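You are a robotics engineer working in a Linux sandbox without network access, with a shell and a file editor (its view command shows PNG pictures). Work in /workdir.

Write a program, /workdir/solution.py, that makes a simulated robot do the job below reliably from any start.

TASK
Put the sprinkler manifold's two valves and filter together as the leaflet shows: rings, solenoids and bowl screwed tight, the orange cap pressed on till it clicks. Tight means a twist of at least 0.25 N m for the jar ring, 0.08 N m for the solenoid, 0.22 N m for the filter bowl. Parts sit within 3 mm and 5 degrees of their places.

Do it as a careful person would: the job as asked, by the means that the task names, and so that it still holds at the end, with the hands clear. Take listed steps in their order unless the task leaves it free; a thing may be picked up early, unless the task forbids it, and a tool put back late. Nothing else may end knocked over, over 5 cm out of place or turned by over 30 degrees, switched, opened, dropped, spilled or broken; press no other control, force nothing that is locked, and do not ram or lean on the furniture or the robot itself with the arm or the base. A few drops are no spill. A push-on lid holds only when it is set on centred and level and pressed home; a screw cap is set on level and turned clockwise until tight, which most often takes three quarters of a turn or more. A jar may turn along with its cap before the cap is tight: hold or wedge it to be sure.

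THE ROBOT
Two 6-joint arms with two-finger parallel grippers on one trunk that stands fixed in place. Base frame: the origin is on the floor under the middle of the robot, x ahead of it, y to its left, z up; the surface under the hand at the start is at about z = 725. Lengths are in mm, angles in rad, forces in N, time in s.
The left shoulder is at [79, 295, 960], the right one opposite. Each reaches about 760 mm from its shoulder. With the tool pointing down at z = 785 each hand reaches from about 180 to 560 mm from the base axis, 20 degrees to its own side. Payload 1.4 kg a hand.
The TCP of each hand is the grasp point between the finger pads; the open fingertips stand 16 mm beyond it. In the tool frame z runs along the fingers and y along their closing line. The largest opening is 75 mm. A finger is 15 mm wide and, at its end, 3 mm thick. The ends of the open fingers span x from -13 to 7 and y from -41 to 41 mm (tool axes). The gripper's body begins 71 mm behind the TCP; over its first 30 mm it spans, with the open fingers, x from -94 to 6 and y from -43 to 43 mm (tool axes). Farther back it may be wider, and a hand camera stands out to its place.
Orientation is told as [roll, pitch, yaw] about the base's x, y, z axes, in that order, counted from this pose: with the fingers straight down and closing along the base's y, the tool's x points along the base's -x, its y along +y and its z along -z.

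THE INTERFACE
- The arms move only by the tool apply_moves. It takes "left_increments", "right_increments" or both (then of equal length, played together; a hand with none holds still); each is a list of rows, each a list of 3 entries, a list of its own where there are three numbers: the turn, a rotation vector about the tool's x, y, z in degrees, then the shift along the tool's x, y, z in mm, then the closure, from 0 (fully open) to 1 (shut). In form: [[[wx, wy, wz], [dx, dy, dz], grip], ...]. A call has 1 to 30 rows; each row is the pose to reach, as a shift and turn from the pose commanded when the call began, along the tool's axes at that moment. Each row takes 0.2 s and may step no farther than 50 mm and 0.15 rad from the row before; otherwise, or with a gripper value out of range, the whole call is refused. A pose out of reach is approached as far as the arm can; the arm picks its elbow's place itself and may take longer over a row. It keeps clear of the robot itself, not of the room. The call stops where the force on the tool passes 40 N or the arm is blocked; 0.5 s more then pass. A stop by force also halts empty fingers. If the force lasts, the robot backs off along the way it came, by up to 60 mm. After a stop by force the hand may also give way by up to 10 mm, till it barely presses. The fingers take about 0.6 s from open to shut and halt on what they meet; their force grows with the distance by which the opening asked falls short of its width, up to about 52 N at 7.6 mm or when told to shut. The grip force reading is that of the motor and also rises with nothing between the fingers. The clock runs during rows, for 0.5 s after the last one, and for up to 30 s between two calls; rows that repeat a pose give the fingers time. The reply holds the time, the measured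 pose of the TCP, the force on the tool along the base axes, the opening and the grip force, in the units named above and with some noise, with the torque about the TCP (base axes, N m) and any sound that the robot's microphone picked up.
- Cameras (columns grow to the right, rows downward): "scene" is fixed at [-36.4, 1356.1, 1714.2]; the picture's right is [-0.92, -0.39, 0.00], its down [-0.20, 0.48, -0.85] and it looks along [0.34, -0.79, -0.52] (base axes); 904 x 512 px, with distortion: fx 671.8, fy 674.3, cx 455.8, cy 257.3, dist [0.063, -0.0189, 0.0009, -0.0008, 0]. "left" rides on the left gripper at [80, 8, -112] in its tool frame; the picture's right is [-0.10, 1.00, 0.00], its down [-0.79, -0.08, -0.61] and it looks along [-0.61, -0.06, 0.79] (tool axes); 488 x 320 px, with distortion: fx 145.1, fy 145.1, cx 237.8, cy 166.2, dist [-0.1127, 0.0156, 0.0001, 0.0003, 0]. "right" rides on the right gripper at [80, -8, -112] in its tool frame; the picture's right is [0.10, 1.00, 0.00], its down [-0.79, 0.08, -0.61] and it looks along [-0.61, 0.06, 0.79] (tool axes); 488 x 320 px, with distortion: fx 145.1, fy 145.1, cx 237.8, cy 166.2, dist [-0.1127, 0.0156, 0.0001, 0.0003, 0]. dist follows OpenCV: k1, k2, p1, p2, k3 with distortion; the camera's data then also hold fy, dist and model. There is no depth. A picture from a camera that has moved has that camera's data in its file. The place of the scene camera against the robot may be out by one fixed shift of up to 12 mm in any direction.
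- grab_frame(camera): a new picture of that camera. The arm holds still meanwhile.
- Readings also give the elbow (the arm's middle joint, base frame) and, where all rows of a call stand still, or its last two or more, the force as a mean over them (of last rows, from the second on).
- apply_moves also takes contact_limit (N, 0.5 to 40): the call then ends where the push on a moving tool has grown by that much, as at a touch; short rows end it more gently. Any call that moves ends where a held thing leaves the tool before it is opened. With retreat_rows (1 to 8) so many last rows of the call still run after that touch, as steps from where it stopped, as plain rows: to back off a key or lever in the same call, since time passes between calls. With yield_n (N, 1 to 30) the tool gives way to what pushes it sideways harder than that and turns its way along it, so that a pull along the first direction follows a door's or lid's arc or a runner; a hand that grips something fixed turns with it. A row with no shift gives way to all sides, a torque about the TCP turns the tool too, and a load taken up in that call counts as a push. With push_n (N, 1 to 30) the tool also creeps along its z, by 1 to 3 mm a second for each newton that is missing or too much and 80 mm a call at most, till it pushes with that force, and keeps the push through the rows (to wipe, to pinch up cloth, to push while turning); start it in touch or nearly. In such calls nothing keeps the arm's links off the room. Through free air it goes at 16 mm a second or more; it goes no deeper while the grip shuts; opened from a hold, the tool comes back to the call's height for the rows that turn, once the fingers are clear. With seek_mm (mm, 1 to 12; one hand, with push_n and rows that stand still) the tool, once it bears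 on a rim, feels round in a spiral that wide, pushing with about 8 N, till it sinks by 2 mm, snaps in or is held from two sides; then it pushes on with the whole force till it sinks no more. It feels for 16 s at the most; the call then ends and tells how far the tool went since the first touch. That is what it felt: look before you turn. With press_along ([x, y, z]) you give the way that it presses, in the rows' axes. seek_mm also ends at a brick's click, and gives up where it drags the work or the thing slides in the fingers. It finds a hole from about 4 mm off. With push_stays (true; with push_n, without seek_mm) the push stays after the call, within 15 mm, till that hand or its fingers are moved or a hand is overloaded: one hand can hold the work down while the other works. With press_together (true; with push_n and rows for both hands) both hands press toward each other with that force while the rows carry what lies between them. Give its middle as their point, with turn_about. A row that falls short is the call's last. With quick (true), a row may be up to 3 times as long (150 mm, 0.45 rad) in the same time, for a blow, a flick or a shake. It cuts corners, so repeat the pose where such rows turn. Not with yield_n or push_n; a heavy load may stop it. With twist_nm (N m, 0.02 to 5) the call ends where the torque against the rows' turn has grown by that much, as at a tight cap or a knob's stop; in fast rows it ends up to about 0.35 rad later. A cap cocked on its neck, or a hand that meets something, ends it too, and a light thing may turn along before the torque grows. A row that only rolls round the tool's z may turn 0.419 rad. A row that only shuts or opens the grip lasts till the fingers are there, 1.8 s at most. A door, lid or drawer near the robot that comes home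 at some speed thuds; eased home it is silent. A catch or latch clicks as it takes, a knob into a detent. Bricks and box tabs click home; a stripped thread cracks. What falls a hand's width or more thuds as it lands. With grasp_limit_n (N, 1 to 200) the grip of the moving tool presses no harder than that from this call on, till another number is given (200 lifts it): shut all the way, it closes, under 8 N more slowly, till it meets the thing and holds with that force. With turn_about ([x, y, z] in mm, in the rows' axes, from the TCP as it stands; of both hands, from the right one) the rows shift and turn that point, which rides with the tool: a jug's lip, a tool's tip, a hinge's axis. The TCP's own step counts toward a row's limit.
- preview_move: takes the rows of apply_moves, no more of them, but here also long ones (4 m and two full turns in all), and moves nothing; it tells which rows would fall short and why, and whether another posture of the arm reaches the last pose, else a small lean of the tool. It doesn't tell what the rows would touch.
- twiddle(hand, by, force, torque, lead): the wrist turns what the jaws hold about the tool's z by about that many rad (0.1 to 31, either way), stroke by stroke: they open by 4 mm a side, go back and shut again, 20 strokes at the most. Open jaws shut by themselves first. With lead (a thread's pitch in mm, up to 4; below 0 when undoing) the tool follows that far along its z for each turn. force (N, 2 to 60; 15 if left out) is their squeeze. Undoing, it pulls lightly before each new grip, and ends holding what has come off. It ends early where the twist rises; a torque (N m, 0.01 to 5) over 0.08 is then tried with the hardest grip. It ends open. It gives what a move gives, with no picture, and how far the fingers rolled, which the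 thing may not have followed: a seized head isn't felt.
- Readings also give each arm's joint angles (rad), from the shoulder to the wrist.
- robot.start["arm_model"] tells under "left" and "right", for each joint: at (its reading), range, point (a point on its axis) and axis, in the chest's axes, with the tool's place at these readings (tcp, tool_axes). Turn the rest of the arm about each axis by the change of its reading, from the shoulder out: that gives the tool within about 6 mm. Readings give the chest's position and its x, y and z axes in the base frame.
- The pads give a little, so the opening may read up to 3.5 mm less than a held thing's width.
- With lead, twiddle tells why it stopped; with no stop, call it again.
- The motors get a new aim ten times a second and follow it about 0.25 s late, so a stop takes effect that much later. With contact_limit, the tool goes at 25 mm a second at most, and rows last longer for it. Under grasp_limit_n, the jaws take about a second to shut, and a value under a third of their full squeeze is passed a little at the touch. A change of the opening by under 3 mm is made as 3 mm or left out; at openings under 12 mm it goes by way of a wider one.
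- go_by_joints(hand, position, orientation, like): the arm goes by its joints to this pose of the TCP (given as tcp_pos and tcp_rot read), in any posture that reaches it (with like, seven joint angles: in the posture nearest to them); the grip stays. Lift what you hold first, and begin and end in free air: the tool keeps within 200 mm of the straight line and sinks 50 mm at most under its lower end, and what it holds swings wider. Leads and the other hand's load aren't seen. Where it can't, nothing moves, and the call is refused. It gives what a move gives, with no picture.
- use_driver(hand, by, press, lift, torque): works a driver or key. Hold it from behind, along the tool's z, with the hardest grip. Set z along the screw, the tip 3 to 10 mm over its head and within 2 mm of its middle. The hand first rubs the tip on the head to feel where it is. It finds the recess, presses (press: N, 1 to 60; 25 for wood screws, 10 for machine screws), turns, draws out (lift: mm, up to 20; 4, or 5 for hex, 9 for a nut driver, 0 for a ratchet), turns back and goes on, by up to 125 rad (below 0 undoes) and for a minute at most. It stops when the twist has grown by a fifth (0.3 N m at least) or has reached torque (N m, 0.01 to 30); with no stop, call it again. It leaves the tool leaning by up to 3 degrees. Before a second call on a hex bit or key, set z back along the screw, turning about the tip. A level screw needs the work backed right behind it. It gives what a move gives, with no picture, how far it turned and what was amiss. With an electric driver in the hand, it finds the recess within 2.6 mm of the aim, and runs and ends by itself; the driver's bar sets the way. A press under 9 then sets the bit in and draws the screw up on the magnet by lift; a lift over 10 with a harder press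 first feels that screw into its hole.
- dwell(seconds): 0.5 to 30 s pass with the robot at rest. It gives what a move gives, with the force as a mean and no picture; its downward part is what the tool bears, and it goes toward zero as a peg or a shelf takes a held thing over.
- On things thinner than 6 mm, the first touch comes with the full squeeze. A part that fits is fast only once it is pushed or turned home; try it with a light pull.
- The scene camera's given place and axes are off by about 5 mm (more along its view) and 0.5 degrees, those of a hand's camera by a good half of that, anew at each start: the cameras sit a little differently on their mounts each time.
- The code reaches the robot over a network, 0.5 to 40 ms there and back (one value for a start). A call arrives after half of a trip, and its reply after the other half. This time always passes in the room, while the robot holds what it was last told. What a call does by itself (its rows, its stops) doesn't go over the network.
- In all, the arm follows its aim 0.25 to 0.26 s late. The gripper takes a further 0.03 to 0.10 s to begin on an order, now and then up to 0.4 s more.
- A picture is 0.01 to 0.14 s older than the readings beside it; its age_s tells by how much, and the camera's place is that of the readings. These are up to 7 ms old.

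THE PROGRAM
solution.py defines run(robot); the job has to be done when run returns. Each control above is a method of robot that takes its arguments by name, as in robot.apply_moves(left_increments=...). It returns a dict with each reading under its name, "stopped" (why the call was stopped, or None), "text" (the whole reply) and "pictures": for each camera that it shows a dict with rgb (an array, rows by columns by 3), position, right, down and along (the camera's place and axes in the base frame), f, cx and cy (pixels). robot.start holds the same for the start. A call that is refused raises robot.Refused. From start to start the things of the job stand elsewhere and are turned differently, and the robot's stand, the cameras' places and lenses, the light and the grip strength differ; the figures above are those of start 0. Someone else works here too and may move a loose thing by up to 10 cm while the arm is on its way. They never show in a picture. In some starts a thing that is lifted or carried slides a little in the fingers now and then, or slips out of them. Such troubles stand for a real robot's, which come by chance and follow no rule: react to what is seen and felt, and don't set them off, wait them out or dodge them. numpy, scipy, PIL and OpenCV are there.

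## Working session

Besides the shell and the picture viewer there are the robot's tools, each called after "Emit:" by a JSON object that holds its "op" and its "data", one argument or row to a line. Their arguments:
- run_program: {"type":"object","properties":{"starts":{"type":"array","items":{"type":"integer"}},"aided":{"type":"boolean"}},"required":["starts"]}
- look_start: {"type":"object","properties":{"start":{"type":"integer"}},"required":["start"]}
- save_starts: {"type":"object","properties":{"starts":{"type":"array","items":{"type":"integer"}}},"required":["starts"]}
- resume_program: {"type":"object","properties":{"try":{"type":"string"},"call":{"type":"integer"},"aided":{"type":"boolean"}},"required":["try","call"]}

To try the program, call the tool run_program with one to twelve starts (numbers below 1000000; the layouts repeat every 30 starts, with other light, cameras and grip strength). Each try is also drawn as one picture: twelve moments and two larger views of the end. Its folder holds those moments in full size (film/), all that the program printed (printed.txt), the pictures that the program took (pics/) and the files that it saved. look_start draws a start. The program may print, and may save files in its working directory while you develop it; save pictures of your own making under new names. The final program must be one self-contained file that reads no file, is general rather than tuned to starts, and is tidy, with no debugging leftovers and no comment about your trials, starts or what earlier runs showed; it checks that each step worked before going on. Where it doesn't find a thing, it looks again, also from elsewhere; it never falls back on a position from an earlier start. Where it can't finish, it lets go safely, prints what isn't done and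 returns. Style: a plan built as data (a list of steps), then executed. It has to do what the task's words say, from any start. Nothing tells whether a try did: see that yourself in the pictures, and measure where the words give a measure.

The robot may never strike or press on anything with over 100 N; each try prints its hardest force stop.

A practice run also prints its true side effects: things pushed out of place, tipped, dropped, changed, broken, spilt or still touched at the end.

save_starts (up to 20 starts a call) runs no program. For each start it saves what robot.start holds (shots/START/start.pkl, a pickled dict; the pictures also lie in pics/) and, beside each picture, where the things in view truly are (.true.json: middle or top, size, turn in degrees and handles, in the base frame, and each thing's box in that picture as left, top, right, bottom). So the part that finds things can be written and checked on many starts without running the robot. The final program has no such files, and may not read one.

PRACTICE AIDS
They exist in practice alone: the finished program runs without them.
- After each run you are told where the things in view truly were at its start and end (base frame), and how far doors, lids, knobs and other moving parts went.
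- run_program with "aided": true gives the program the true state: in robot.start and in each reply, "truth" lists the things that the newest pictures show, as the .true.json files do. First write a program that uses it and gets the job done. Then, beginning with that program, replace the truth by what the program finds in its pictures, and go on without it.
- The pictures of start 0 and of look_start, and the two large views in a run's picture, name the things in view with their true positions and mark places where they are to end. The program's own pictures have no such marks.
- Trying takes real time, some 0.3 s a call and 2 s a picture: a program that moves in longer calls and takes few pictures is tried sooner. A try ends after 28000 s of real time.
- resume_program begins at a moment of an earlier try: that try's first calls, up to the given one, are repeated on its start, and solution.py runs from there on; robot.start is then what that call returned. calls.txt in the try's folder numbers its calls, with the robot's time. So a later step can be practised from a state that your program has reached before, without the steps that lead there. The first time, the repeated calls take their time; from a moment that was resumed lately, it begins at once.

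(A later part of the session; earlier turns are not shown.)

```bash
cd /workdir; cat src/h_plan.py; cat src/i_skills.py
```

```text
# ---------------------------------------------------------------- planning grips and regrips

ROLLS = np.arange(36) * 10 * DEG
CORNERS = np.array([(6.5, 0, 16), (-6, 0, 16), (-94, 43, -69), (-94, -43, -69), (6, 45, -48), (6, -45, -48),
                    (105, 22, -105), (105, -22, -105), (-80, 0, -115)])


def open_width(radius):
    return min(2 * radius + 13, FULL_OPENING)


def band_grips(kind):
    """Grips across a part's round bands: the tool's pose on the part, half the width held and a cost."""
    for (radius, low, high), tilt, beyond in product(kind.bands, np.arange(-180, 180, 5) * DEG, (3.5, 7, 11, 16)):
        # The fingertips reach that far beyond the part's axis.
        beyond = min(beyond, radius - .9) if beyond < 4 else beyond
        tool, forward = tool_pose(np.zeros(3), 0., tilt), 1 if tilt >= 0 else -1
        tips = carry(tool, CORNERS[:2])
        heights = np.arange(low - 10, high + 10, max((high - low) / 25, .5)) - tips[:, 2].mean()
        tools = shift(forward * (beyond - (forward * tips[:, 0]).max()), 0, heights) @ tool
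        line = np.arange(low + .125, high, .25)
        x, _, z = np.moveaxis(carry(inverse(tools), np.outer(line, Z)), -1, 0)
        inset = np.minimum.reduce([16 - z, 6.5 - x, x + 9, (x - np.interp(z, *FINGER.T[:2])) * .7, z + 15])
        touch = np.clip(inset / 4, 0, 1)
        length = touch.sum(1) / 4 + 1e-6
        balls = hand_balls(2 * radius)
        points = carry(tools, balls[:, :3])
        margin = (kind.shape.distance(points, radius + .5) - balls[:, 3]).min(1)
        good = np.flatnonzero((margin > 1.2) & (kind.shape.distance(points) - balls[:, 3] > -.2).all(1)
                              & (length > min(2.4, .15 * (high - low))))
        cost = (8 / np.clip(length, 1.5, 18) + abs(touch @ line / (4 * length) - kind.length / 2) / 60
                + 4 / np.clip(inset.max(1), 1.5, 7) + 3 / np.clip(margin, 1.2, 5))
        if len(good):
            for i in sorted({good[cost[good].argmin()], *good[np.linspace(0, len(good) - 1, 5).round().astype(int)]}):
                yield tools[i], radius, cost[i]


def tips_at(place, tilt):
    """The tool's pose with the lowest stretch of the fingertips just above a place."""
    tool = tool_pose(np.zeros(3), 0., tilt)
    low, high = sorted(carry(tool, CORNERS[:2]), key=lambda corner: corner[2])
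    return moved(tool, place - low - (high - low) * [1, 1, 0] * np.interp(abs(tilt), (0, 30 * DEG), (.5, .12)))


def wall_grips(kind):
    """A soft ring stays round when it is held by its wall."""
    half = np.ptp(kind.shape.corners[:, 0]) / 2
    for tilt, side in product(np.arange(-20, 61, 5) * DEG, (1, -1)):
        yield tips_at((0, side * (kind.radius - half), .7), tilt), half, 2 * abs(tilt)


def pinches(kind):
    """Grips across a soft ring, with the fingers reaching well below it."""
    for tilt in np.arange(-30, 41, 5) * DEG:
        yield tips_at((0, 0, -6.8), tilt), kind.radius, 3 * abs(tilt - 20 * DEG)


def end_grips(kind):
    """Grips on the two ends of a short part that lies along a wall."""
    for side, aside, beyond in product((1, -1), (-4, -2, 0, 2, 4), (1.5, 3, 5)):
        tool = frame(turn(X, side * 90 * DEG), kind.shape.middle) @ shift(-aside, 0, beyond - 16)
        yield tool, kind.length / 2, abs(aside) / 4 + 4 / beyond


class Grips:
    """The ways to hold a kind of part, but for the roll about its axis."""

    def __init__(self, grips):
        self.tools, self.radii, self.costs = (np.array(a) for a in zip(*grips))
        self.costs -= self.costs.min()
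        # A slant about these axes lowers the edge near the hand or, held by the wall, the edge across from it.
        aside, ahead = np.sign(self.tools[:, 1:2, 3].round(3)), np.sign(self.tools[:, :1, 2])
        self.slant_axes = np.where(aside, aside * X, -ahead * Y)

    @staticmethod
    @cache
    def of(kind):
        return Grips(wall_grips(kind) if kind.soft else band_grips(kind))


def way_out(tools):
    """The direction in which open fingers leave a part: up and back, square to the closing line."""
    closing = tools[..., :3, 1]
    return unit(Z - closing * closing[..., 2:] - .5 * tools[..., :3, 2])


def reach_cost(angles):
    spare = slack(angles)
    return np.where(spare > .06, .06 / np.maximum(spare, .06) + .1 * norm(angles[..., 4:]) ** 2, np.inf)


class Stance:
    """A pose of a part, with the cost of each grip and roll for each arm. The costs are first
    guessed from reach alone; those that matter are then checked against the obstacles."""

    def __init__(self, bench, grips, pose, obstacles, wanted=None, toll=0., sweep=0, slants=(0,), rise=22):
        self.bench, self.grips, self.pose, self.obstacles, self.toll = bench, grips, pose, obstacles, toll
        self.rolled = pose @ frame(turn(Z, ROLLS))
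        self.costs = np.full((2, len(self.grips.costs), len(ROLLS)), np.inf, np.float32)
        self.checked = np.zeros(self.costs.shape[:2], bool)
        self.sweep, self.slants, self.rise = sweep, slants, rise
        for a, arm in enumerate(bench.arms):
            chosen = np.flatnonzero(np.ones(len(self.grips.costs)) if wanted is None else wanted[a])
            upward = np.einsum("rj,gjk->grk", self.rolled[:, 2], self.grips.tools[chosen])
            lowest = (upward[..., :3] @ CORNERS.T).min(-1) + upward[..., 3]
            g, r = np.nonzero((lowest > BOARD_TOP - BOARD_THICK + .3) & (upward[..., 2] < -.15))
            tools = np.array([self.tools(chosen[g], r, slant) for slant in slants])
            angles = arm.angles_for(tools)
            needed, *wished = reach_cost(angles)
            self.costs[a, chosen[g], r] = (needed + np.minimum(sum(wished), 1.5) + 3 * tools[0, :, 2, 1] ** 2
                                           + arm.dislike(angles[0]))
        self.least = self.with_sweep(self.costs).min(-1)

    def tools(self, g, r, slant=0):
        grips = self.grips.tools[g]
        if slant and grips.size:
            grips = frame(Rotation.from_rotvec(slant * self.grips.slant_axes[g]).as_matrix()) @ grips
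        return self.rolled[r] @ grips

    def with_sweep(self, costs):
        """A part that is to be screwed must also be free to turn clockwise for some way."""
        return np.max([np.roll(costs, k, -1) for k in range(self.sweep + 1)], 0)

    def check(self, a, g):
        arm, rolls = self.bench.arms[a], np.flatnonzero(np.isfinite(self.costs[a, g]))
        tools, radius = np.array([self.tools(g, rolls, slant) for slant in self.slants]), self.grips.radii[g]
        back = moved(tools[0], 25 * way_out(tools[0]))
        balls = np.vstack([hand_balls(open_width(radius)), finger_balls(2 * radius)])
        tips = balls[:, 2] > 5
        room = gaps(self.obstacles, carry(tools, balls[:, :3]), balls[:, 3], 10).min(0)
        at_tips = room[:, tips].min(1)
        elsewhere = np.minimum(room[:, ~tips].min(1),
                               gaps(self.obstacles, carry(back, balls[:, :3]), balls[:, 3], 10).min(1))
        penalty = 1 / np.clip(at_tips, .1, 4) + 5 / np.maximum(elsewhere, .1) - .75
        spare = slack(arm.angles_for(np.array([back, moved(tools[0], self.rise * Z)]))).min(0)
        free = (at_tips > .3) & (elsewhere > 2) & (spare > .03)
        self.costs[a, g, rolls] += np.where(free, penalty, np.inf)
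        self.least[a, g], self.checked[a, g] = self.with_sweep(self.costs[a, g]).min(), True

    def tool(self, a, g):
        return self.tools(g, self.with_sweep(self.costs[a, g]).argmin())

    def best(self, sweep):
        """The cheapest grip that is free to sweep so far: its cost and a leg that goes nowhere."""
        self.sweep = sweep
        self.least = self.with_sweep(self.costs).min(-1)
        while np.isfinite(self.least).any():
            costs = self.least + self.grips.costs
            a, g = np.unravel_index(costs.argmin(), costs.shape)
            if self.checked[a, g]:
                tool = self.tool(a, g)
                return costs[a, g], Leg(self.bench.arms[a], self.grips.radii[g], tool, tool, self.pose, True)
            self.check(a, g)
        return np.inf, None


@dataclass
class Leg:
    """One carry of a part, with the tool's poses for taking it and for setting it down."""
    arm: Arm
    radius: float
    take: np.ndarray
    put: np.ndarray
    target: np.ndarray
    last: bool


def turned_over(kind, pose):
    return pose @ frame(turn(X, np.pi), Z * kind.length)


def resting_poses(kind):
    """The ways in which a part lies still on a level floor at the origin, standing first."""
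    r, z = kind.shape.corners.T
    hull = cv2.convexHull(np.c_[r, z].astype(np.float32))[:, 0].astype(float)
    poses = [frame()]
    for a, b in zip(hull, np.roll(hull, -1, 0)):
        side, centre = unit(b - a), np.array([0, kind.length / 2]) - a
        if min(a[0], b[0]) > 0 and side[1] > .3 and 2 < centre @ side < norm(b - a) - 2:
            pose = frame(turn(Y, np.arctan2(side[1], side[0])))
            poses.append(lowered(kind, moved(pose, -carry(pose, kind.shape.middle))))
    return poses


def level_poses(kind):
    """The same, after the one on its head."""
    return [lowered(kind, turned_over(kind, frame()))] + resting_poses(kind)


def lowered(kind, pose, floor=0.):
    """The pose, moved up or down till the part touches a level floor."""
    r, z = kind.shape.corners.T
    lowest = pose[2, 3] + (z * pose[2, 2] - r * norm(pose[2, :2])).min()
    return moved(pose, Z * (floor - lowest))


def free_spots(bench, part, count=9):
    """Level places on the table and the board, well apart, with room around them."""
    size = part.kind.shape.radius + 4
    x, y = grid(np.arange(-290, -50, 15.), np.arange(-300, 301, 15.))
    floors = np.where(x < -BOARD_HALF[0], -BOARD_THICK, 0)
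    spots = carry(bench.board, np.c_[x, y, floors])
    things = bench.fixture(part)[1:] + bench.scenery(part)[1:]
    room = gaps(things, spots + 8 * Z, size, 50)
    spots = spots[(room > 8) & (abs(x + BOARD_HALF[0]) > size) & (spots[:, 0] > 280)]
    if not len(spots):
        return []
    worth = gaps(things, spots + 8 * Z, size, 50) - abs(spots[:, 1]) / 15
    chosen = []
    while len(chosen) < count and np.isfinite(worth).any():
        chosen.append(spots[worth.argmax()])
        worth[norm(spots - chosen[-1]) < 55] = -np.inf
    return chosen


def cheapest(layers):
    """The cheapest way through one stance of each layer: its cost and its legs (from, to, arm, grip)."""
    while True:
        grip_costs = layers[0][0].grips.costs
        totals, trail = np.zeros(len(layers[0])), []
        for before, after in zip(layers, layers[1:]):
            leaving = np.array([s.least for s in before]) + totals[:, None, None]
            arriving = np.array([s.least + s.toll for s in after]) + leaving.min(0) + grip_costs
            totals = arriving.min((1, 2))
            trail.append((before, after, leaving.argmin(0), arriving))
        k, legs = totals.argmin(), []
        if not np.isfinite(totals[k]):
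            return np.inf, None
        for before, after, source, arriving in reversed(trail):
            a, g = np.unravel_index(arriving[k].argmin(), arriving[k].shape)
            legs.insert(0, (before[source[a, g]], after[k], a, g))
            k = source[a, g]
        unchecked = [(s, a, g) for *ends, a, g in legs for s in ends if not s.checked[a, g]]
        if not unchecked:
            return totals.min(), legs
        for stance, a, g in unchecked:
            if not stance.checked[a, g]:
                stance.check(a, g)


def first_leg(bench, part, legs):
    note("plan", part.kind.name, [(bench.arms[a].hand, round(np.arctan2(s.grips.tools[g][0, 2], -s.grips.tools[g][2, 2]) / DEG), np.round(carry(s.grips.tools[g], 16 * Z)[2], 1).item(), np.round(t.pose[:3, 2:].T.ravel(), 1).tolist()) for s, t, a, g in legs])  #dbg
    start, stop, a, g = legs[0]
    part.pose = start.pose
    return Leg(bench.arms[a], start.grips.radii[g], start.tool(a, g), stop.tool(a, g), stop.pose, len(legs) == 1)


def plan_leg(bench, part, goal, **demands):
    """The first leg of the best way to bring a part to its goal, by up to two places on the
    bench; None if there is no way."""
    kind, grips, obstacles = part.kind, Grips.of(part.kind), bench.obstacles(part)
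    starts = [Stance(bench, grips, pose, obstacles)
              for pose in [part.pose] + [turned_over(kind, part.pose)] * kind.reversible]
    end = Stance(bench, grips, goal, obstacles, **demands)
    cost, legs = cheapest([starts, [end]])
    if cost > 6:
        wanted = np.isfinite(np.min([s.least for s in starts + [end]], 0))
        stops = []
        for spot in free_spots(bench, part):
            standing, *lying = resting_poses(kind)
            stops.append(Stance(bench, grips, moved(standing, spot), obstacles, wanted, 2))
            if abs(part.axis[2] - 1) > .3:
                leans = (0, -9 * DEG, 9 * DEG) if kind.length < 2 * kind.radius else (0,)
                for pose, lean, heading in product(lying, leans, np.arange(8) * 45 * DEG):
                    pose = lowered(kind, frame(turn(Z, heading) @ turn(Y, lean)) @ pose)
                    stops.append(Stance(bench, grips, moved(pose, spot), obstacles, wanted, 2.5 + 6 * abs(lean)))
        for count in (1, 2):
            if stops and cost > 7 * count - 1:
                cost, legs = min((cost, legs), cheapest([starts] + [stops] * count + [[end]]), key=lambda c: c[0])
    return legs and first_leg(bench, part, legs)


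def plan_aside(bench, part, grips):
    """A leg that takes a part, much as it lies, to a free place on the bench; None if there is no way."""
    obstacles = bench.obstacles(part)
    start = Stance(bench, grips, part.pose, obstacles)
    level = min(level_poses(part.kind), key=lambda pose: abs(pose[2, 2] - part.axis[2]))
    stops = [Stance(bench, grips, moved(frame(turn(Z, heading)) @ level, spot), obstacles, np.isfinite(start.least))
             for spot, heading in product(free_spots(bench, part, 5), np.arange(8) * 45 * DEG)]
    legs = stops and cheapest([[start], stops])[1]
    return replace(first_leg(bench, part, legs), last=False) if legs else None


def in_the_way(bench, part):
    """The loose parts without any one of which a part could be taken, the nearest first."""
    for other in sorted(bench.parts, key=lambda other: norm(other.middle - part.middle)):
        if other is not part and not other.port and norm(other.middle - part.middle) < 200:
            if Stance(bench, Grips.of(part.kind), part.pose, bench.obstacles(part, other)).best(0)[1]:
                yield other
# ---------------------------------------------------------------- taking and setting down

def refit(bench, part, views, doubt, centre=None, reaches=(5, 3)):
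    """Fit a part's pose to pictures; tell the share of its outline that was found."""
    centre = part.middle if centre is None else centre
    motion, _, share = fit_bodies(views, [part.body], bench.all_but(part), centre, doubt, reaches)
    note("refit", part.kind.name, len(views), untwist(motion, part.middle) * ([57] * 3 + [1] * 3), share)  #dbg
    part.pose = motion @ part.pose
    return share


def tool_for(target, hold, near):
    """The tool's pose that brings a held part to the target, rolled to be most like another."""
    m = target[:3, :3].T @ near[:3, :3] @ hold[:3, :3]
    return target @ frame(turn(Z, np.arctan2(m[1, 0] - m[0, 1], m[0, 0] + m[1, 1]))) @ inverse(hold)


def home_in(arm, tool, point, away, across, height=1., bias=np.zeros(6), tries=4):
    """Come to a pose from one side, again and again, till what the joints' friction leaves of
    the way is made up for. The miss is judged at a point; the correction is returned."""
    for attempt in range(tries):
        aim = twist(bias, point) @ tool
        if attempt:
            arrived = arm.through([moved(aim, k * away + s * tool[:3, 1])
                                   for k, s in ((.7, 0), (1, 2), (1, 0), (.65, 0), (.3, 0), (0, 0), (0, 0))])
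        else:
            arrived = arm.straight(aim, 7)
        if not arrived:
            raise Trouble("the hand was stopped")
        miss = untwist(tool @ inverse(arm.pose), point)
        note("miss", miss * ([57] * 3 + [1] * 3))  #dbg
        if norm(miss[3:]) > 11:
            raise Trouble("the hand is held back")
        if norm(miss[3:5]) < across and abs(miss[5]) < height or attempt == tries - 1:
            return bias + np.r_[np.zeros(5), miss[5]] / 2
        bias = np.clip(bias + np.clip(miss, -3, 3) * (.8 if attempt < 1 else .55), -8, 8)


def clear_of(bench, arm, tool, openings, wanted, way=None):
    """The nearest pose on the fingers' straight way out of a pose at which they have room."""
    backs = moved(tool, np.arange(25, 106, 10)[:, None] * (way_out(tool) if way is None else way))
    angles, obstacles = arm.angles_for(backs), bench.obstacles()
    room, apart = np.min([bench.rooms(arm, angles, obstacles, opening) for opening in openings], 0).T
    return backs[np.where((slack(angles) > .02) & (apart > -25), np.minimum(room, wanted), -np.inf).argmax()]


def come_near(bench, arm, tool, opening):
    bench.park(bench.other(arm))
    arm.set_opening(opening)
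    bench.travel(arm, clear_of(bench, arm, tool, [opening], 11))


def withdraw(bench, arm):
    arm.straight(clear_of(bench, arm, arm.aim, (0, 25, 50, FULL_OPENING), 7), 8)


def held_at(kind, tool, pose, grip):
    """A part's pose in the tool's frame once the fingers have brought it into their middle."""
    hold = inverse(tool) @ pose @ shift(*kind.shape.middle)
    if abs(hold[1, 2]) > .7:
        return inverse(grip)
    axis = unit(hold[:3, 2] * [1, 0, 1])
    place = hold[:3, 3] * [1, 0, 1] + inverse(grip)[:3, 3] * Y
    return frame(np.stack([np.cross(Y, axis), Y, axis], 1), place) @ shift(*-kind.shape.middle)


def reach_for(bench, part, leg):
    """Bring the open fingers round a part, if it is still there; the grip is returned."""
    grip = inverse(part.pose) @ leg.take
    come_near(bench, leg.arm, leg.take, open_width(leg.radius))
    view = bench.look(leg.arm)
    here, *others = Finder(bench, part.kind, [Evidence(view, bench, (part,))], (part,)).around(part.pose)
    found(bench, part, here, [view], "reach", others)  #dbg
    best = max([here] + [o for o in others if o.likely and o.worth > 3 * here.worth], key=lambda find: find.worth)
    offset, cosine = Part(part.kind, best.pose).middle - part.middle, best.pose[:3, 2] @ part.axis
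    if best.quality + best.share < 0 or norm(offset) > 12 or (abs(cosine) if part.kind.reversible else cosine) < .9:
        raise Missed(f"the {part.kind.name} has moved")
    line = unit(part.middle - view.eye)
    offset -= line * (offset @ line)
    if norm(offset) > 2.5:
        # Where the pictures disagree, the one from this hand tells best where the fingers must go.
        part.pose = moved(part.pose, offset)
        refit(bench, part, [view], spread(.3 * DEG, (1, 1, 1 + norm(offset) / 2), along(line)[:3, :3]))
    else:
        refit(bench, part, part.views + [view], spread(.3 * DEG, (1, 1, .3)))
    tool, part.views = part.pose @ grip, []
    home_in(leg.arm, tool, tool[:3, 3], 6 * way_out(tool), 1.3, .9, tries=3)
    return grip


def grasp(bench, part, leg):
    """Shut the fingers on a part; its pose in the tool's frame is returned."""
    arm, kind = leg.arm, part.kind
    grip = reach_for(bench, part, leg)
    arm.squeeze(kind.squeeze)
    note("shut", arm["opening"], 2 * leg.radius, arm["gripper_force"])  #dbg
    if not max(2 * leg.radius - 5, 1) < arm["opening"] < 2 * leg.radius + 2:
        raise Missed(f"the fingers missed the {kind.name}")
    bench.look(arm)
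    return held_at(kind, arm.pose, part.pose, grip)


def take(bench, part, leg):
    arm, hold = leg.arm, grasp(bench, part, leg)
    arm.part, arm.width, arm.hold, arm.holds = part, arm["opening"], hold, [hold]
    part.handled, part.seated, part.corrections = True, False, 0
    if not arm.straight(moved(arm.aim, 22 * Z), 6):
        raise Trouble(f"the {part.kind.name} does not come away")


def unseat(bench, part):
    """On its stand a soft ring's wall cannot be got at. It is pinched across and worked up and
    sideways, twisting to and fro, so that it comes to lie askew."""
    part.pose = frame(EYE, part.middle - part.kind.shape.middle)
    _, leg = Stance(bench, Grips(pinches(part.kind)), part.pose, bench.obstacles(part)).best(3)
    if leg is None:
        raise Trouble(f"no way to take the {part.kind.name}")
    arm, share = leg.arm, np.arange(1, 71) / 70
    reach_for(bench, part, leg)
    arm.squeeze(7, 2 * leg.radius - 8)
    aside = arm.aim[:3, 1] * bench.random.choice((-1, 1))
    turns = np.outer(np.arccos(np.cos(14 * np.pi * share)) / np.pi, -20 * DEG * Z)
    tools = twist(np.c_[turns, np.outer(share, 14 * Z) + np.outer(share ** 2, 10 * aside)], part.middle) @ arm.aim
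    for stroke in np.split(tools, 7):
        arm.through(stroke)
    arm.set_opening(open_width(leg.radius))
    withdraw(bench, arm)


def check_hold(bench, arm, views, doubtful=False):
    """Measure the held part. It is taken to sit as it was gripped, unless the pictures are clearly
    better met if it has slid between the pads or, where in doubt, swung about the closing line."""
    part, tool, others = arm.part, arm.pose, bench.all_but(arm.part)
    doubtful = doubtful and part.kind is not CAP    # it is too stubby for a swing to show
    slips = [(0, 0, 0, 4 * np.cos(a), 0, 4 * np.sin(a)) for a in np.arange(6) * 60 * DEG]
    slips += [(0, swing * DEG, 0, 0, 0, 0) for swing in (-12, 0, 12) if doubtful]
    guesses = [(hold, .5, .5, 0) for hold in arm.holds]
    guesses += [(hold, 3 if doubtful else 1.5, 2, 3 if doubtful else 6) for hold in twist(np.array(slips), 8 * Z) @ arm.holds[0]]
    fits = []
    for hold, swing, slide, margin in guesses:
        doubt = spread(np.array([.5, swing, .5]) * DEG, (slide, .6, slide), tool[:3, :3])
        motion = fit_bodies(views, [(part.kind.shape, tool @ hold)], others, carry(tool, 8 * Z), doubt, (4 + bool(margin), 3))[0]
        pose = motion @ tool @ hold
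        fits.append((outline_met(views, (part.kind.shape, pose), others) - margin, margin, pose))
    _, slid, part.pose = max(fits, key=lambda fit: fit[0])
    arm.hold = inverse(tool) @ part.pose
    arm.holds[1:] = [arm.hold] if slid else arm.holds[1:]
    note("hold", np.array([f[0] for f in fits]).round(), "SLID" if slid else "", untwist(arm.hold @ inverse(arm.holds[0]), 8 * Z)[[1, 3, 4, 5]] * [57, 1, 1, 1])  #dbg
    mark(bench, part, views)  #dbg


def watch(bench, arm, point):
    """Bring the other hand's camera to where it sees a point from the side."""
    watcher = bench.other(arm)
    own = unit((point - (arm.pose @ arm.mount)[:3, 3]) * [1, 1, 0])
    choices = []
    for cost, tool in islice(bench.viewpoints(watcher, point, 160, 35 * DEG, -30 * DEG * watcher.side), 30):
        sight = unit((point - (tool @ watcher.mount)[:3, 3]) * [1, 1, 0])
        choices.append((cost + 3 * (sight @ own) ** 2, tool))
    if not choices:
        return []
    bench.travel(watcher, min(choices, key=lambda choice: choice[0])[1])
    return [watcher]


def loosen_grip(arm, room=1):
    """Take the strain off the arm and open the fingers."""
    arm.through([arm.pose])
    arm.set_opening(open_width(arm["opening"] / 2 + room))


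def let_go(arm):
    part, arm.part = arm.part, None
    part.pose = arm.pose @ arm.hold
    loosen_grip(arm, 1 + part.kind.soft)


def set_down(bench, leg):
    arm, part = leg.arm, leg.arm.part
    bench.travel(arm, moved(tool_for(leg.target, arm.hold, leg.put), 20 * Z))
    check_hold(bench, arm, [bench.look(arm)])
    arm.straight(moved(tool_for(leg.target, arm.hold, leg.put), -3.5 * Z), 5)
    let_go(arm)
    part.pose = frame(leg.target[:3, :3], np.r_[part.pose[:2, 3], leg.target[2, 3]])
    withdraw(bench, arm)


def put_back(bench, leg, origin):
    """Return the held part to where it was taken from, as it is held now or else as it was gripped."""
    arm = leg.arm
    with suppress(Trouble):
        arm.straight(clear_of(bench, arm, arm.pose, [arm["opening"]], 6, Z), 5)
    bench.park(bench.other(arm))
    if bench.route(arm, moved(tool_for(origin, arm.hold, leg.take), 20 * Z)) is None:
        arm.hold, arm.holds = arm.holds[0], arm.holds[:1]
    set_down(bench, replace(leg, put=leg.take, target=origin))
```

```bash
cd /workdir; cat src/f_bench.py; cat dev/job.py; diff tmp/src_v9/j_fitting.py src/j_fitting.py | head -120; grep -h -A1 -E "seek|felt" runs/03[12]_*/printed.txt | head -30
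```

```text
# ---------------------------------------------------------------- the bench: looking and getting about

LINK = Lathe([(0, -40, MIRROR), (42, -40), (42, 40), (0, 40)])
UNSEEN = [(Box((-300, 230), (-360, 360), (-12, 95)), frame())]
CAMERA_NOISE = spread(.03 * DEG, .12)


def find_board(pictures):
    """The board's rough pose: a wooden oblong with a dark middle, on green, in the fixed camera."""
    view, cell = View(pictures["scene"]), 4
    xs, ys = np.arange(100, 1100, cell), np.arange(-800, 700, cell)
    pixels = view.project(np.stack(grid(xs, ys, [BOARD_TOP]), 1))
    red, green, blue = np.log(view.sample(pixels) + 10).T
    warmth = np.clip(2 * red - green - blue, -.2, .8) * view.shows(pixels)
    top = np.dstack([warmth.reshape(len(xs), -1), .5 * np.clip(green, 3.8, 4.8).reshape(len(xs), -1)])
    best = (-np.inf, None)
    for heading in np.arange(-24, 25, 3) * DEG:
        x, y, _ = (np.stack(grid(np.arange(-65, 66), np.arange(-100, 101), [0]), 1) * cell @ turn(Z, heading)).T
        wood = (abs(x) < BOARD_HALF[0]) & (abs(y) < BOARD_HALF[1])
        dark = (abs(x - 35) < 48) & (abs(y) < 122)
        rim = (abs(x + 15) < BOARD_HALF[0] + 15) & (abs(y) < BOARD_HALF[1] + 20) & ~wood
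        wood &= ~dark
        pattern = np.stack([wood / wood.sum() - .6 * rim / rim.sum() - .4 * dark / dark.sum(),
                            .4 * wood / wood.sum() - .4 * dark / dark.sum()], 1).reshape(131, 201, 2)
        score = cv2.matchTemplate(top.astype(np.float32), pattern.astype(np.float32), cv2.TM_CCORR)
        i, j = np.unravel_index(score.argmax(), score.shape)
        if score[i, j] > best[0]:
            best = score[i, j], frame(turn(Z, heading), (xs[i + 65], ys[j + 100], BOARD_TOP))
    return best[1]


def likeness(seen, expected):
    ratio = np.log((seen + 12) / (expected + 12))
    light = ratio.mean(-1, keepdims=True)
    return np.exp(-.5 * ((light[..., 0] / .45) ** 2 + (norm(ratio - light) / .18) ** 2))


def search(score, mean, covariance, rounds, draws, random):
    """The cross-entropy method: draw, keep the best and draw again around them."""
    for _ in range(rounds):
        tries = np.vstack([mean, random.multivariate_normal(mean, covariance, draws, method="eigh")])
        scores = score(tries)
        best = tries[np.argsort(-scores)[:draws // 8]]
        mean, covariance = best[:draws // 16].mean(0), .2 * covariance + .9 * np.cov(best.T)
    return best[0], scores.max()


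@cache
def part_balls(kind):
    """Balls along the rims and flanks of a part."""
    balls = []
    for radius, _, low, high in kind.shape.drums:
        z, a = grid(np.linspace(low + 1, high - 1, int((high - low) / 14) + 2),
                    np.linspace(0, 2 * np.pi, int(radius / 2) + 4, endpoint=False))
        balls.append(np.c_[(radius - 1) * np.cos(a), (radius - 1) * np.sin(a), z, 1 + 0 * z])
    return np.vstack(balls)


class Bench:
    """What is known of the board, the manifold, the parts and the two arms."""

    def __init__(self, robot):
        self.robot = robot
        self.arms = [Arm(robot, hand) for hand in SIDES]
        self.board = find_board(robot.start["pictures"])
        self.manifold, self.manifold_doubt = self.board, spread(0, 0)
        self.parts, self.surveyed = [], False
        self.goodwill = 0.      # toward faint finds; it grows as a part is sought in vain
        self.loosen(.6)
        self.random = np.random.default_rng(0)

    def other(self, arm):
        return self.arms[arm is self.arms[0]]

    def missing(self, kind):
        return kind.count - sum(part.kind is kind for part in self.parts)

    def loosen(self, play):
        """The manifold may have shifted between its cleats, and the board on the table."""
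        self.manifold_doubt = self.manifold_doubt + spread((1e-5, 1e-5, play / 150), (play, play, 1e-3))
        for arm in self.arms:
            arm.calibration.loosen(play)

    def fixture(self, *skipped):
        """The board, the manifold and the parts that are fitted to it."""
        return (placed(self.board, BOARD) + placed(self.manifold, MANIFOLD)
                + [p.body for p in self.parts if p.port and p not in skipped])

    def scenery(self, *skipped):
        """The table and the loose parts."""
        skipped += tuple(arm.part for arm in self.arms)
        return placed(self.board, TABLE) + [p.body for p in self.parts if not p.port and p not in skipped]

    def all_but(self, *skipped):
        return self.fixture(*skipped) + self.scenery(*skipped)

    def arm_bodies(self, arm):
        return arm.bodies(arm.pose) + [(LINK, shift(*p)) for p in arm.link_balls(arm.readings)]

    def obstacles(self, *skipped):
        return self.all_but(*skipped) + placed(self.board, SURROUNDINGS + ([] if self.surveyed else UNSEEN))

    def on_floor(self, points):
        """The places on the board or the table below some points."""
        local = carry(inverse(self.board), points)
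        local[..., 2] = np.where((abs(local[..., :2]) < BOARD_HALF).all(-1), 0, -BOARD_THICK)
        return carry(self.board, local)

    def on_top(self, points):
        """The places where things would land if they fell at some points."""
        eye = self.board[:3, 3] + 1e5 * Z
        rays = unit(points - eye)
        return eye + rays * cast(placed(self.board, TABLE) + self.fixture(), eye, rays)[0][:, None]

    # ---- looking

    def look(self, arm):
        """Take a picture with a hand's camera, and find the camera's pose by the fixture."""
        view = View(self.robot.grab_frame(camera=arm.hand)["pictures"][arm.hand])
        expected = view.pose = arm.calibration.camera(arm.readings)
        doubt = arm.calibration.doubt(arm.readings) + CAMERA_NOISE
        others = self.scenery() + [(a.part.body[0], a.pose @ a.hold) for a in self.arms if a.part]
        view.hands = arm.bodies(arm.pose) + self.arm_bodies(self.other(arm))
        view.balance(self.fixture() + others)
        fits = []
        for more, wanted in ((0, .33), (4, .25), (15, 0)):
            fits.append((*self.fit_camera(arm, view, expected, doubt + spread(more * DEG / 5, more), others), more))
            if max(fit[0] for fit in fits) > wanted:
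                break
        share, pose, manifold_motion, before, after, more = max(fits, key=lambda fit: fit[0] - fit[-1] / 300)
        view.trusted = share > .25
        view.pose = pose if view.trusted else expected
        if view.trusted:
            for each in self.arms:
                each.calibration.loosen(more * (share > fits[0][0] + .1))
            # What the picture alone says is what the fit has gained over the prediction.
            stiffness = np.linalg.inv(before[:6, :6])
            noise = np.linalg.inv(np.linalg.inv(after[:6, :6]) - .9999 * stiffness)
            step = untwist(pose @ inverse(expected), expected[:3, 3])
            seen = twist(step + noise @ stiffness @ step, expected[:3, 3]) @ expected
            arm.calibration.learn(arm.readings, seen, noise + CAMERA_NOISE)
            self.shift_manifold(manifold_motion, after[6:, 6:])
        view.hands[:len(PALM) + 2] = arm.bodies(view.pose @ inverse(arm.mount))
        seen_by(self, arm, view, locals())  #dbg
        return view

    def fit_camera(self, arm, view, expected, doubt, others):
        """Fit the camera and the manifold together: the share of the outline that was found, the
        camera's pose, the manifold's motion, and the doubt about both before and after."""
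        view.pose, middle = expected, self.manifold[:3, 3]
        before = np.block([[doubt, np.zeros((6, 6))], [np.zeros((6, 6)), self.manifold_doubt]])
        blur = view.focal[0] * np.sqrt(np.trace(doubt[:3, :3]) + np.trace(doubt[3:, 3:]) / 200 ** 2)
        if blur > 6:
            self.place_roughly(view, doubt, others)
        for reach in (8, 5, 3) if blur > 4 else (5, 3):
            view.hands[:len(PALM) + 2] = arm.bodies(view.pose @ inverse(arm.mount))
            edges = find_edges(view, self.fixture(), others, reach)
            if edges is None:
                return 0, expected, frame(), before, before
            slopes = np.c_[-edges.slopes(view.eye), edges.slopes(middle) * (edges.owners >= len(BOARD))[:, None]]
            prior = np.r_[untwist(expected @ inverse(view.pose), view.eye), np.zeros(6)]
            x, information, share = fit_edges([edges], slopes, prior, before * 3, reach)
            view.pose = twist(x[:6], view.eye) @ view.pose
        return share, view.pose, twist(x[6:], middle), before, np.linalg.inv(information / 3 + np.linalg.inv(before))

    def shift_manifold(self, motion, doubt):
        self.manifold, self.manifold_doubt = motion @ self.manifold, doubt
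        for part in self.parts:
            if part.port:
                part.pose = motion @ part.pose

    def place_roughly(self, view, doubt, others):
        """Bring the camera near its pose by the colours of the board, the manifold and the table."""
        pixels = view.pixels(6)
        rays = view.rays(pixels)
        depth, colours, _ = cast(self.fixture() + others, view.eye, rays)
        free = cast(view.hands, view.eye, rays)[2] < 0
        mask = np.zeros(view.image.shape[:2], np.float32)
        mask[tuple(pixels[free].astype(int).T[::-1])] = 1
        mask = cv2.dilate(mask, np.ones((6, 6)))
        points = view.eye + rays * np.minimum(depth, 1e4)[:, None]
        near = (abs(carry(inverse(self.board), points) + [40, 0, 0]) < [185, 350, 100]).all(1)
        keep = self.random.permutation(np.flatnonzero(free & near & np.isfinite(colours[:, 0])))[:900]
        soft, stiffness = cv2.GaussianBlur(view.image, None, 1.5), np.linalg.inv(doubt)

        def score(xs):
            pixels = view.project(carry(inverse(twist(xs, view.eye)), points[keep]))
            shown = view.sample(pixels, mask) * view.shows(pixels)
            return (((likeness(view.sample(pixels, soft), colours[keep]) - .5) * shown).sum(1)
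                    - .5 * ((xs @ stiffness) * xs).sum(1))
        if len(keep):
            view.pose = twist(search(score, np.zeros(6), doubt * 1.5, 9, 240, self.random)[0], view.eye) @ view.pose

    # ---- getting about

    def rooms(self, arm, angles, obstacles, opening=None):
        """For each set of angles, how far the arm, with what it holds, is from the obstacles, and
        how much more than 30 mm from the other arm."""
        balls = hand_balls(arm["opening"] if opening is None else opening)
        if arm.part:
            load = part_balls(arm.part.kind)
            balls = np.vstack([balls, np.c_[carry(arm.hold, load[:, :3]), load[:, 3]]])
        links = arm.link_balls(angles)
        points = np.concatenate([carry(arm.tool_at(angles), balls[:, :3]), links], 1)
        radii = np.r_[balls[:, 3], np.full(links.shape[1], 40)]
        return np.c_[gaps(obstacles, points, radii).min(1),
                     gaps(self.arm_bodies(self.other(arm)), points[:, ::5], radii[::5] + 30).min(1)]

    def room(self, *arguments):
        return self.rooms(*arguments).min(1)

    def detours(self, arm, ends):
        """Corners of ways between two poses: first straight over the bench at some height, then at random."""
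        outward = unit((ends[:, :3, 3] - arm.shoulder[:3, 3]) * [1, 1, 0])
        start, stop = angles = arm.angles_for(ends)
        for inward, level in product((.25, -.1), (0, 50, 80, 110, 140, 175, 210)):
            rise = np.maximum(BOARD_TOP + level - ends[:, 2, 3], 0)[:, None] * (level > 0)
            yield start, *arm.angles_for(moved(ends, rise * (Z - inward * outward))), stop
        high = np.c_[angles[:, :1], np.tile(arm.angles_for(self.rest_pose(arm))[1:], (2, 1))]
        for _ in range(80):
            lifted = arm.angles_for(moved(ends, self.random.normal((0, 0, 20), 12, (2, 3))))
            lifted = np.where(slack(lifted)[:, None] > .02, lifted, angles)
            far = lifted + self.random.uniform(.1, 1, (2, 1)) * (high - lifted) + self.random.normal(0, .08, (2, 6))
            yield start, lifted[0], *far, lifted[1], stop

    def route(self, arm, tool):
        """Joint readings that lead to a pose, over whatever stands between, and the room at each; or None."""
        ends, obstacles = np.array([arm.aim, tool]), self.obstacles()
        wanted = np.minimum(self.rooms(arm, arm.angles_for(ends), obstacles) - 1.5, 14)
        best = (-np.inf, None)
        for number, corners in enumerate(map(np.array, self.detours(arm, ends))):
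            if best[0] >= -number / 7 or wanted[1].min() < -2:
                break
            if slack(corners[1:-1]).min() < min(.02, slack(corners[[0, -1]]).min()) or np.isnan(corners).any():
                continue
            path = np.vstack([np.linspace(a, b, int(norm(b - a) / .035) + 2)[1:] for a, b in zip(corners, corners[1:])])
            away = norm(arm.tool_at(path)[:, None, :3, 3] - ends[:, :3, 3])[..., None]
            room = self.rooms(arm, path, obstacles)
            spare = (room - np.minimum((wanted + .15 * away).min(1), 14)).min()
            needed = np.minimum((wanted + .3 * np.maximum(away - 20, 0)).min(1), 4)
            if spare > best[0] and (room > needed).all() and slack(path).min() > min(slack(corners).min(), 0) - .01:
                best = spare, (path, room.min(1))
        number > 7 and note("route", number, best[0], wanted)  #dbg
        return best[1]

    def travel(self, arm, tool, make_way=True):
        if arm.adrift:
            with suppress(self.robot.Refused):
                arm.go_by_joints(arm.command)
        way, other = self.route(arm, tool), self.other(arm)
        if way is None and make_way and not other.part:
            self.park(other, False)
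            way = self.route(arm, tool)
        if way is None:
            arm.mishaps.append(arm.angles_for(tool))
            raise Trouble("no clear way for the arm")
        path, room = way
        if not arm.follow(path, np.clip(1.3 * minimum_filter1d(room, 5), 7, 28 if arm.part else 39)):
            raise Trouble("the arm was stopped on its way")
        arm.adrift = norm(arm.command[:3, 3] - arm.reading[:3, 3]) > 5

    def rest_pose(self, arm):
        return tool_pose(arm.shoulder[:3, 3] + (240, 110 * arm.side, -20), 25 * DEG * arm.side)

    def park(self, arm, make_way=True):
        if norm(arm.pose[:3, 3] - self.rest_pose(arm)[:3, 3]) > 40:
            self.travel(arm, self.rest_pose(arm), make_way)

    def viewpoints(self, arm, target, distance=150, elevation=55 * DEG, aside=0.):
        """Tool poses that show a point, with their costs, the nearest to the wish first."""
        offset = target - arm.shoulder[:3, 3]
        swing, tilt, below, far = grid(np.arange(-60, 61, 15) * DEG, np.arange(-20, 51, 10) * DEG,
                                       np.array([4, 12, 22]) * DEG, distance * np.array([1, 1.2, 1.45, 1.75, 2.1]))
        heading = np.arctan2(offset[1], offset[0]) + swing
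        tools = tool_pose(np.zeros(3), heading, tilt)
        sight = tool_pose(np.zeros(3), heading, tilt + below)[:, :3, 2]
        tools[:, :3, 3] = target - far[:, None] * sight - (tools @ arm.mount)[:, :3, 3]
        angles = arm.angles_for(tools)
        cost = (3 * np.log(far / distance) + 2 * abs(np.pi / 2 - tilt - below - elevation)
                + abs(swing - aside) + abs(below - 12 * DEG) + arm.dislike(angles))
        order = np.argsort(cost)
        order = order[slack(angles[order]) > .1]
        obstacles = self.obstacles()
        for first in range(0, len(order), 25):
            some = order[first:first + 25]
            for i in some[self.room(arm, angles[some], obstacles) > 18]:
                yield cost[i], tools[i]

    def look_at(self, arm, target, **wish):
        for _, tool in self.viewpoints(arm, target, **wish):
            self.travel(arm, tool)
            return self.look(arm)
        raise Trouble("no place to look from")

    def look_closely(self, target):
        """Two pictures of a place, from different sides."""
        arm = self.arms[int(carry(inverse(self.board), target)[1] < 10)]
        self.park(self.other(arm))
        first = np.sign(target[1] - (arm.pose @ arm.mount)[1, 3]) * 35 * DEG
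        return [self.look_at(arm, target, distance=125, elevation=50 * DEG, aside=aside) for aside in (first, -first)]

    def survey(self):
        """Pictures of the whole working area. The first survey also calibrates the hands; later
        ones look from other places."""
        stations = np.array([(-60, 60, 0), (-130, 20, -30), (40, 130, 25), (-170, 160, 25), (-110, 270, -20),
                             (60, 280, -30), (50, 260, 30)])
        views = []
        for arm in self.arms:
            self.park(self.other(arm))
            own = []
            for x, y, aside in stations + self.surveyed * self.random.uniform(-1, 1, stations.shape) * (40, 30, 20):
                target = carry(self.board, (x, y * arm.side, 0))
                own.append(self.look_at(arm, target, distance=220, aside=aside * DEG * arm.side))
            if not self.surveyed:
                arm.find_fingers(own[:4])
            views += [view for view in own if view.trusted]
        return views
from harness import *
import re
def sounds(arm): return [l for l in arm.reply['text'].splitlines() if not l.startswith(('left','right','chest','time_s','taken'))]
def hooks(R):
    R.step=0;R.g=R.__dict__.get('g');os.makedirs('cases',exist_ok=True)
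    def truth(b,part):
        if R.g is None:
            for l in R.log:
                for t in l.get('truth') or []:
                    if t['name']=='gasket' and 'centre' in t and R.g is None: R.g=t['centre']
        if R.g is None or not R.truth: return None
        W=b.board@S.inverse(S.shift(R.g[0]+8,R.g[1]+212,737))
        T=[dict(t,at=S.carry(W,t['centre']),W=W) for t in R.truth if KIND.get(t['name']) is part.kind and 'centre' in t]
        return min(T,key=lambda t:S.norm(t['at']-part.middle)) if T else None
    def found(b,part,find,views,what,others=(),step=None):
        p=S.Part(part.kind,find.pose) if find else part;t=truth(b,p);m=S.carry(S.inverse(b.board),p.middle)
        s=f"{what} {p.kind.name} ({m[0]:.0f},{m[1]:.0f},{m[2]:.1f}) t{np.degrees(S.angle_between(p.axis,S.Z)):.0f}"
        if find: s+=f" q{find.quality:.2f} sh{find.share:.2f} e{find.ease:.2f}"
        if what=='reach': s+=f" rival{max([o.worth for o in others if o.likely],default=0)/max(find.worth,1e-3):.1f} d{S.norm(p.middle-part.middle):.1f}"
        if t: e=p.middle-t['at'];s+=f" TRUE t{t['tilt']} err({e[0]:.1f},{e[1]:.1f},{e[2]:.1f})"
        R.note(s)
        if what in('examine','reach','screw'): dump(dict(b=b,part=part,views=views,truth=t,step=R.step,n=R.n,g=R.g,best=p.pose),f'cases/{R.n:04d}_{what}.pkl')
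    def state(b,arm,step,what):
        M=S.inverse(step.pose(b,0))@arm.pose@arm.hold
        R.note(what,np.r_[M[:3,3],np.degrees(M[:2,2])],'lag',arm.aim[:3,3]-arm.pose[:3,3],*sounds(arm))
    def mark(b,part,views):
        t=truth(b,part)
        if t: R.note('held err',part.middle-t['at'],'tilt',round(np.degrees(S.angle_between(part.axis,S.Z))),t['tilt'])
        dump(dict(b=b,part=part,views=views,truth=t,step=R.step,n=R.n,g=R.g,best=part.pose),f'cases/{R.n:04d}_hold.pkl')
    def troubled(b,step,e):
        R.note('TROUBLE',step.kind.name,repr(e),'<'.join(f.name for f in traceback.extract_tb(e.__traceback__)[:0:-1]))
    S.found,S.state,S.mark,S.sounds,S.troubled=found,state,mark,sounds,troubled
    inner=getattr(S,'inner',S.carry_out);S.inner=inner
    def carry_out(b,step):
        R.b=b;R.step=S.PLAN.index(step);R.note('BEGIN',R.step,step.kind.name,step.port,'t',round(R.log[-1].get('time_s',0)) if R.log else 0);dump(dict(b=b,step=R.step,n=R.n,g=R.g),f'cases/{R.n:04d}_begin.pkl');inner(b,step)
    S.carry_out=carry_out
def whole(robot):
    R=begin(robot);hooks(R)
    try: S.run(R)
    except Exception: R.note('CRASH',traceback.format_exc())
    finally: R.views=[];end(R,R.__dict__.get('b'))
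def resume(robot,f,last=16,plan=None):
    R=begin(robot);c=undump(f,R);R.n=c['n'];R.g=c['g'];hooks(R);b=c['b']
    try:
        for step in plan or S.PLAN[c['step']:last]: S.carry_out(b,step)
    except Exception: R.note('CRASH',traceback.format_exc())
    finally: R.views=[];end(R,b)
26a27
>     play: float = 3.5       # and how far it may then be from its place
51c52,56
<         return offset < 3.5 and lean < self.lean and height < self.rest + 3.5
---
>         return offset < self.play and lean < self.lean and height < self.rest + self.play
> 
>     def is_caught(self, height):
>         """Whether a part so far down is in its thread or its tight fit, where a pull would lift the manifold."""
>         return height < self.rest + (self.narrow.tight or -2.5)
53a59
>         """A part that has been felt to be home is given the benefit of the pictures' doubt."""
55,56c61,63
<         fast = not self.fasten or lean < 5 * DEG and height < self.home + 2 + part.tight and (part.tight or not self.torque)
<         return self.is_placed(bench, part) and fast
---
>         upright = lean < (3.5 + 1.5 * part.corrections if self.narrow.tight else 5) * DEG
>         down = self.fasten and height < self.home + 2 + part.tight + min(part.corrections, 1.5)
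>         return self.is_placed(bench, part) and (not self.fasten or upright and down and (part.tight or not self.torque))
81a89
>         self.nudge = 0.     # forward; it is tried where the part does not go in as the pictures have it
100c108
<         return moved(tool, ahead * self.forward + aside * self.across)
---
>         return moved(tool, (ahead + self.nudge) * self.forward + aside * self.across)
194c202,203
<         for number, (slanted, aside) in enumerate([(1, 0), (1, 0), (0, 0), (1, 1), (1, -1)]):
---
>         tries = [(1, 0, 0), (1, 0, 0), (0, 0, 0), (1, 2.5, 0), (1, -2.5, 0), (1, 0, 1), (1, 0, -1)]
>         for number, (slanted, self.nudge, aside) in enumerate(tries):
220c229
<             bottom = min(max(touch[2] for touch in touches), 2.5)
---
>             bottom = np.clip(max(touch[2] for touch in touches), -3, 2.5)
306a316,333
>     withdraw(bench, arm)
> 
> 
> def straighten(bench, step, part):
>     """Hold a part that leans in a tight bore near its top, push it home and set it upright."""
>     stance = Stance(bench, Grips.of(part.kind), part.pose, bench.obstacles(part))
>     stance.costs += (part.kind.length - stance.grips.tools[:, 2, 3:]) / 15
>     _, leg = stance.best(0)
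>     part.corrections += 1
>     if leg is None:
>         raise Trouble(f"no way to set the {part.kind.name} straight")
>     arm, hold = leg.arm, grasp(bench, part, leg)
>     press(arm, step.pose(bench, step.narrow.rim)[:3, 3], (3, 6, 9, 12), 5)
>     tool = tool_for(step.pose(bench, step.misfit(bench, arm.pose @ hold)[2] - 1), hold, arm.pose)
>     home_in(arm, tool, tool[:3, 3], np.zeros(3), .6, 9)
>     part.pose = arm.pose @ hold
>     note("straightened", np.array(step.misfit(bench, part.pose)) * [1, 57.3, 1])  #dbg
>     loosen_grip(arm)
```

```bash
cd /workdir; ls runs | tail -30; for d in runs/032_*; do echo == $d; cut -c1-330 $d/trace.txt | tail -40; done
```

```text
028_start46
028_start5
028_start76
028_start9
029_start120
029_start121
029_start122
029_start124
029_start125
029_start126
029_start128
029_start131
029_start134
029_start136
029_start140
029_start143
030_start10
030_start100
030_start104
030_start110
030_start120
030_start134
030_start14
030_start143
030_start3
030_start5
030_start53
030_start7
031_start104
032_start143
== runs/032_start143
254 err [-0.66 -2.13 -0.42] reach14 7.0
266 TRY v0 (-3.5, 0) False depth -0.38 lag 1.33 err [ 1.62 -1.76 -0.24] man [ 0.43 -0.6 ]
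277 TRY v0 (0, 0) False depth 1.14 lag 0.59 err [-0.22 -1.04 -0.14] man [ 0.27 -0.67]
289 TRY v0 (2.5, 0) False depth 1.29 lag 1.59 err [ 0.68 -1.43 -0.29] man [ 0.1  -0.89]
301 TRY v0 (0, 2.2) False depth 0.69 lag 0.69 err [-0.66 -1.57 -0.51] man [-0.11 -0.91]
313 TRY v0 (-3, -2.2) False depth -0.01 lag 2.06 err [ 1.16 -0.64  0.  ] man [-0.28 -0.97]
323 TRY g8 (-3.5, 0) False depth 0.74 lag 0.04 err [-0.99 -0.79 -0.31] man [-0.39 -0.9 ]
334 TRY g8 (0, 0) False depth 1.15 lag 1.3 err [-0.26 -0.32  0.53] man [-0.47 -0.89]
345 TRY g8 (2.5, 0) False depth -1.05 lag 0.38 err [ 0.9  -0.8   0.19] man [-0.5  -0.84]
356 TRY g8 (0, 2.2) False depth 1.97 lag 0.19 err [ 0.53 -0.26  0.11] man [-0.53 -0.7 ]
367 TRY g8 (-3, -2.2) False depth 0.1 lag 0.78 err [ 0.48 -1.06 -0.8 ] man [-0.63 -0.49]
378 TRY g14 (-3.5, 0) False depth 0.02 lag 0.42 err [ 0.56 -0.72  0.05] man [-0.62 -0.49]
389 TRY g14 (0, 0) True depth 3.81 lag 0.76 err [ 0.02 -0.65 -0.17] man [-0.6  -0.46]
399 TRY g14 (2.5, 0) False depth 0.74 lag 0.84 err [ 1.69 -1.08  0.58] man [-0.58 -0.48]
410 TRY g14 (0, 2.2) True depth 2.36 lag 0.33 err [ 0.68 -1.36 -0.09] man [-0.57 -0.45]
421 TRY g14 (-3, -2.2) False depth -0.66 lag 0.75 err [ 0.92 -0.42 -1.07] man [-0.52 -0.43]
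430     the right tool went since the first touch: [-1.8, 2.9, -10.3] stopped in row 2 (right hand): it sank and bears again, or is held from two sides; the commanded pose is now the measured one
433 TRY seek (-3.5, 0) True depth 10.33 lag 0.0 err [-0.37 -0.74  0.2 ] man [-0.51 -0.47]
433 wall 412 robot 399 cpu 14
```

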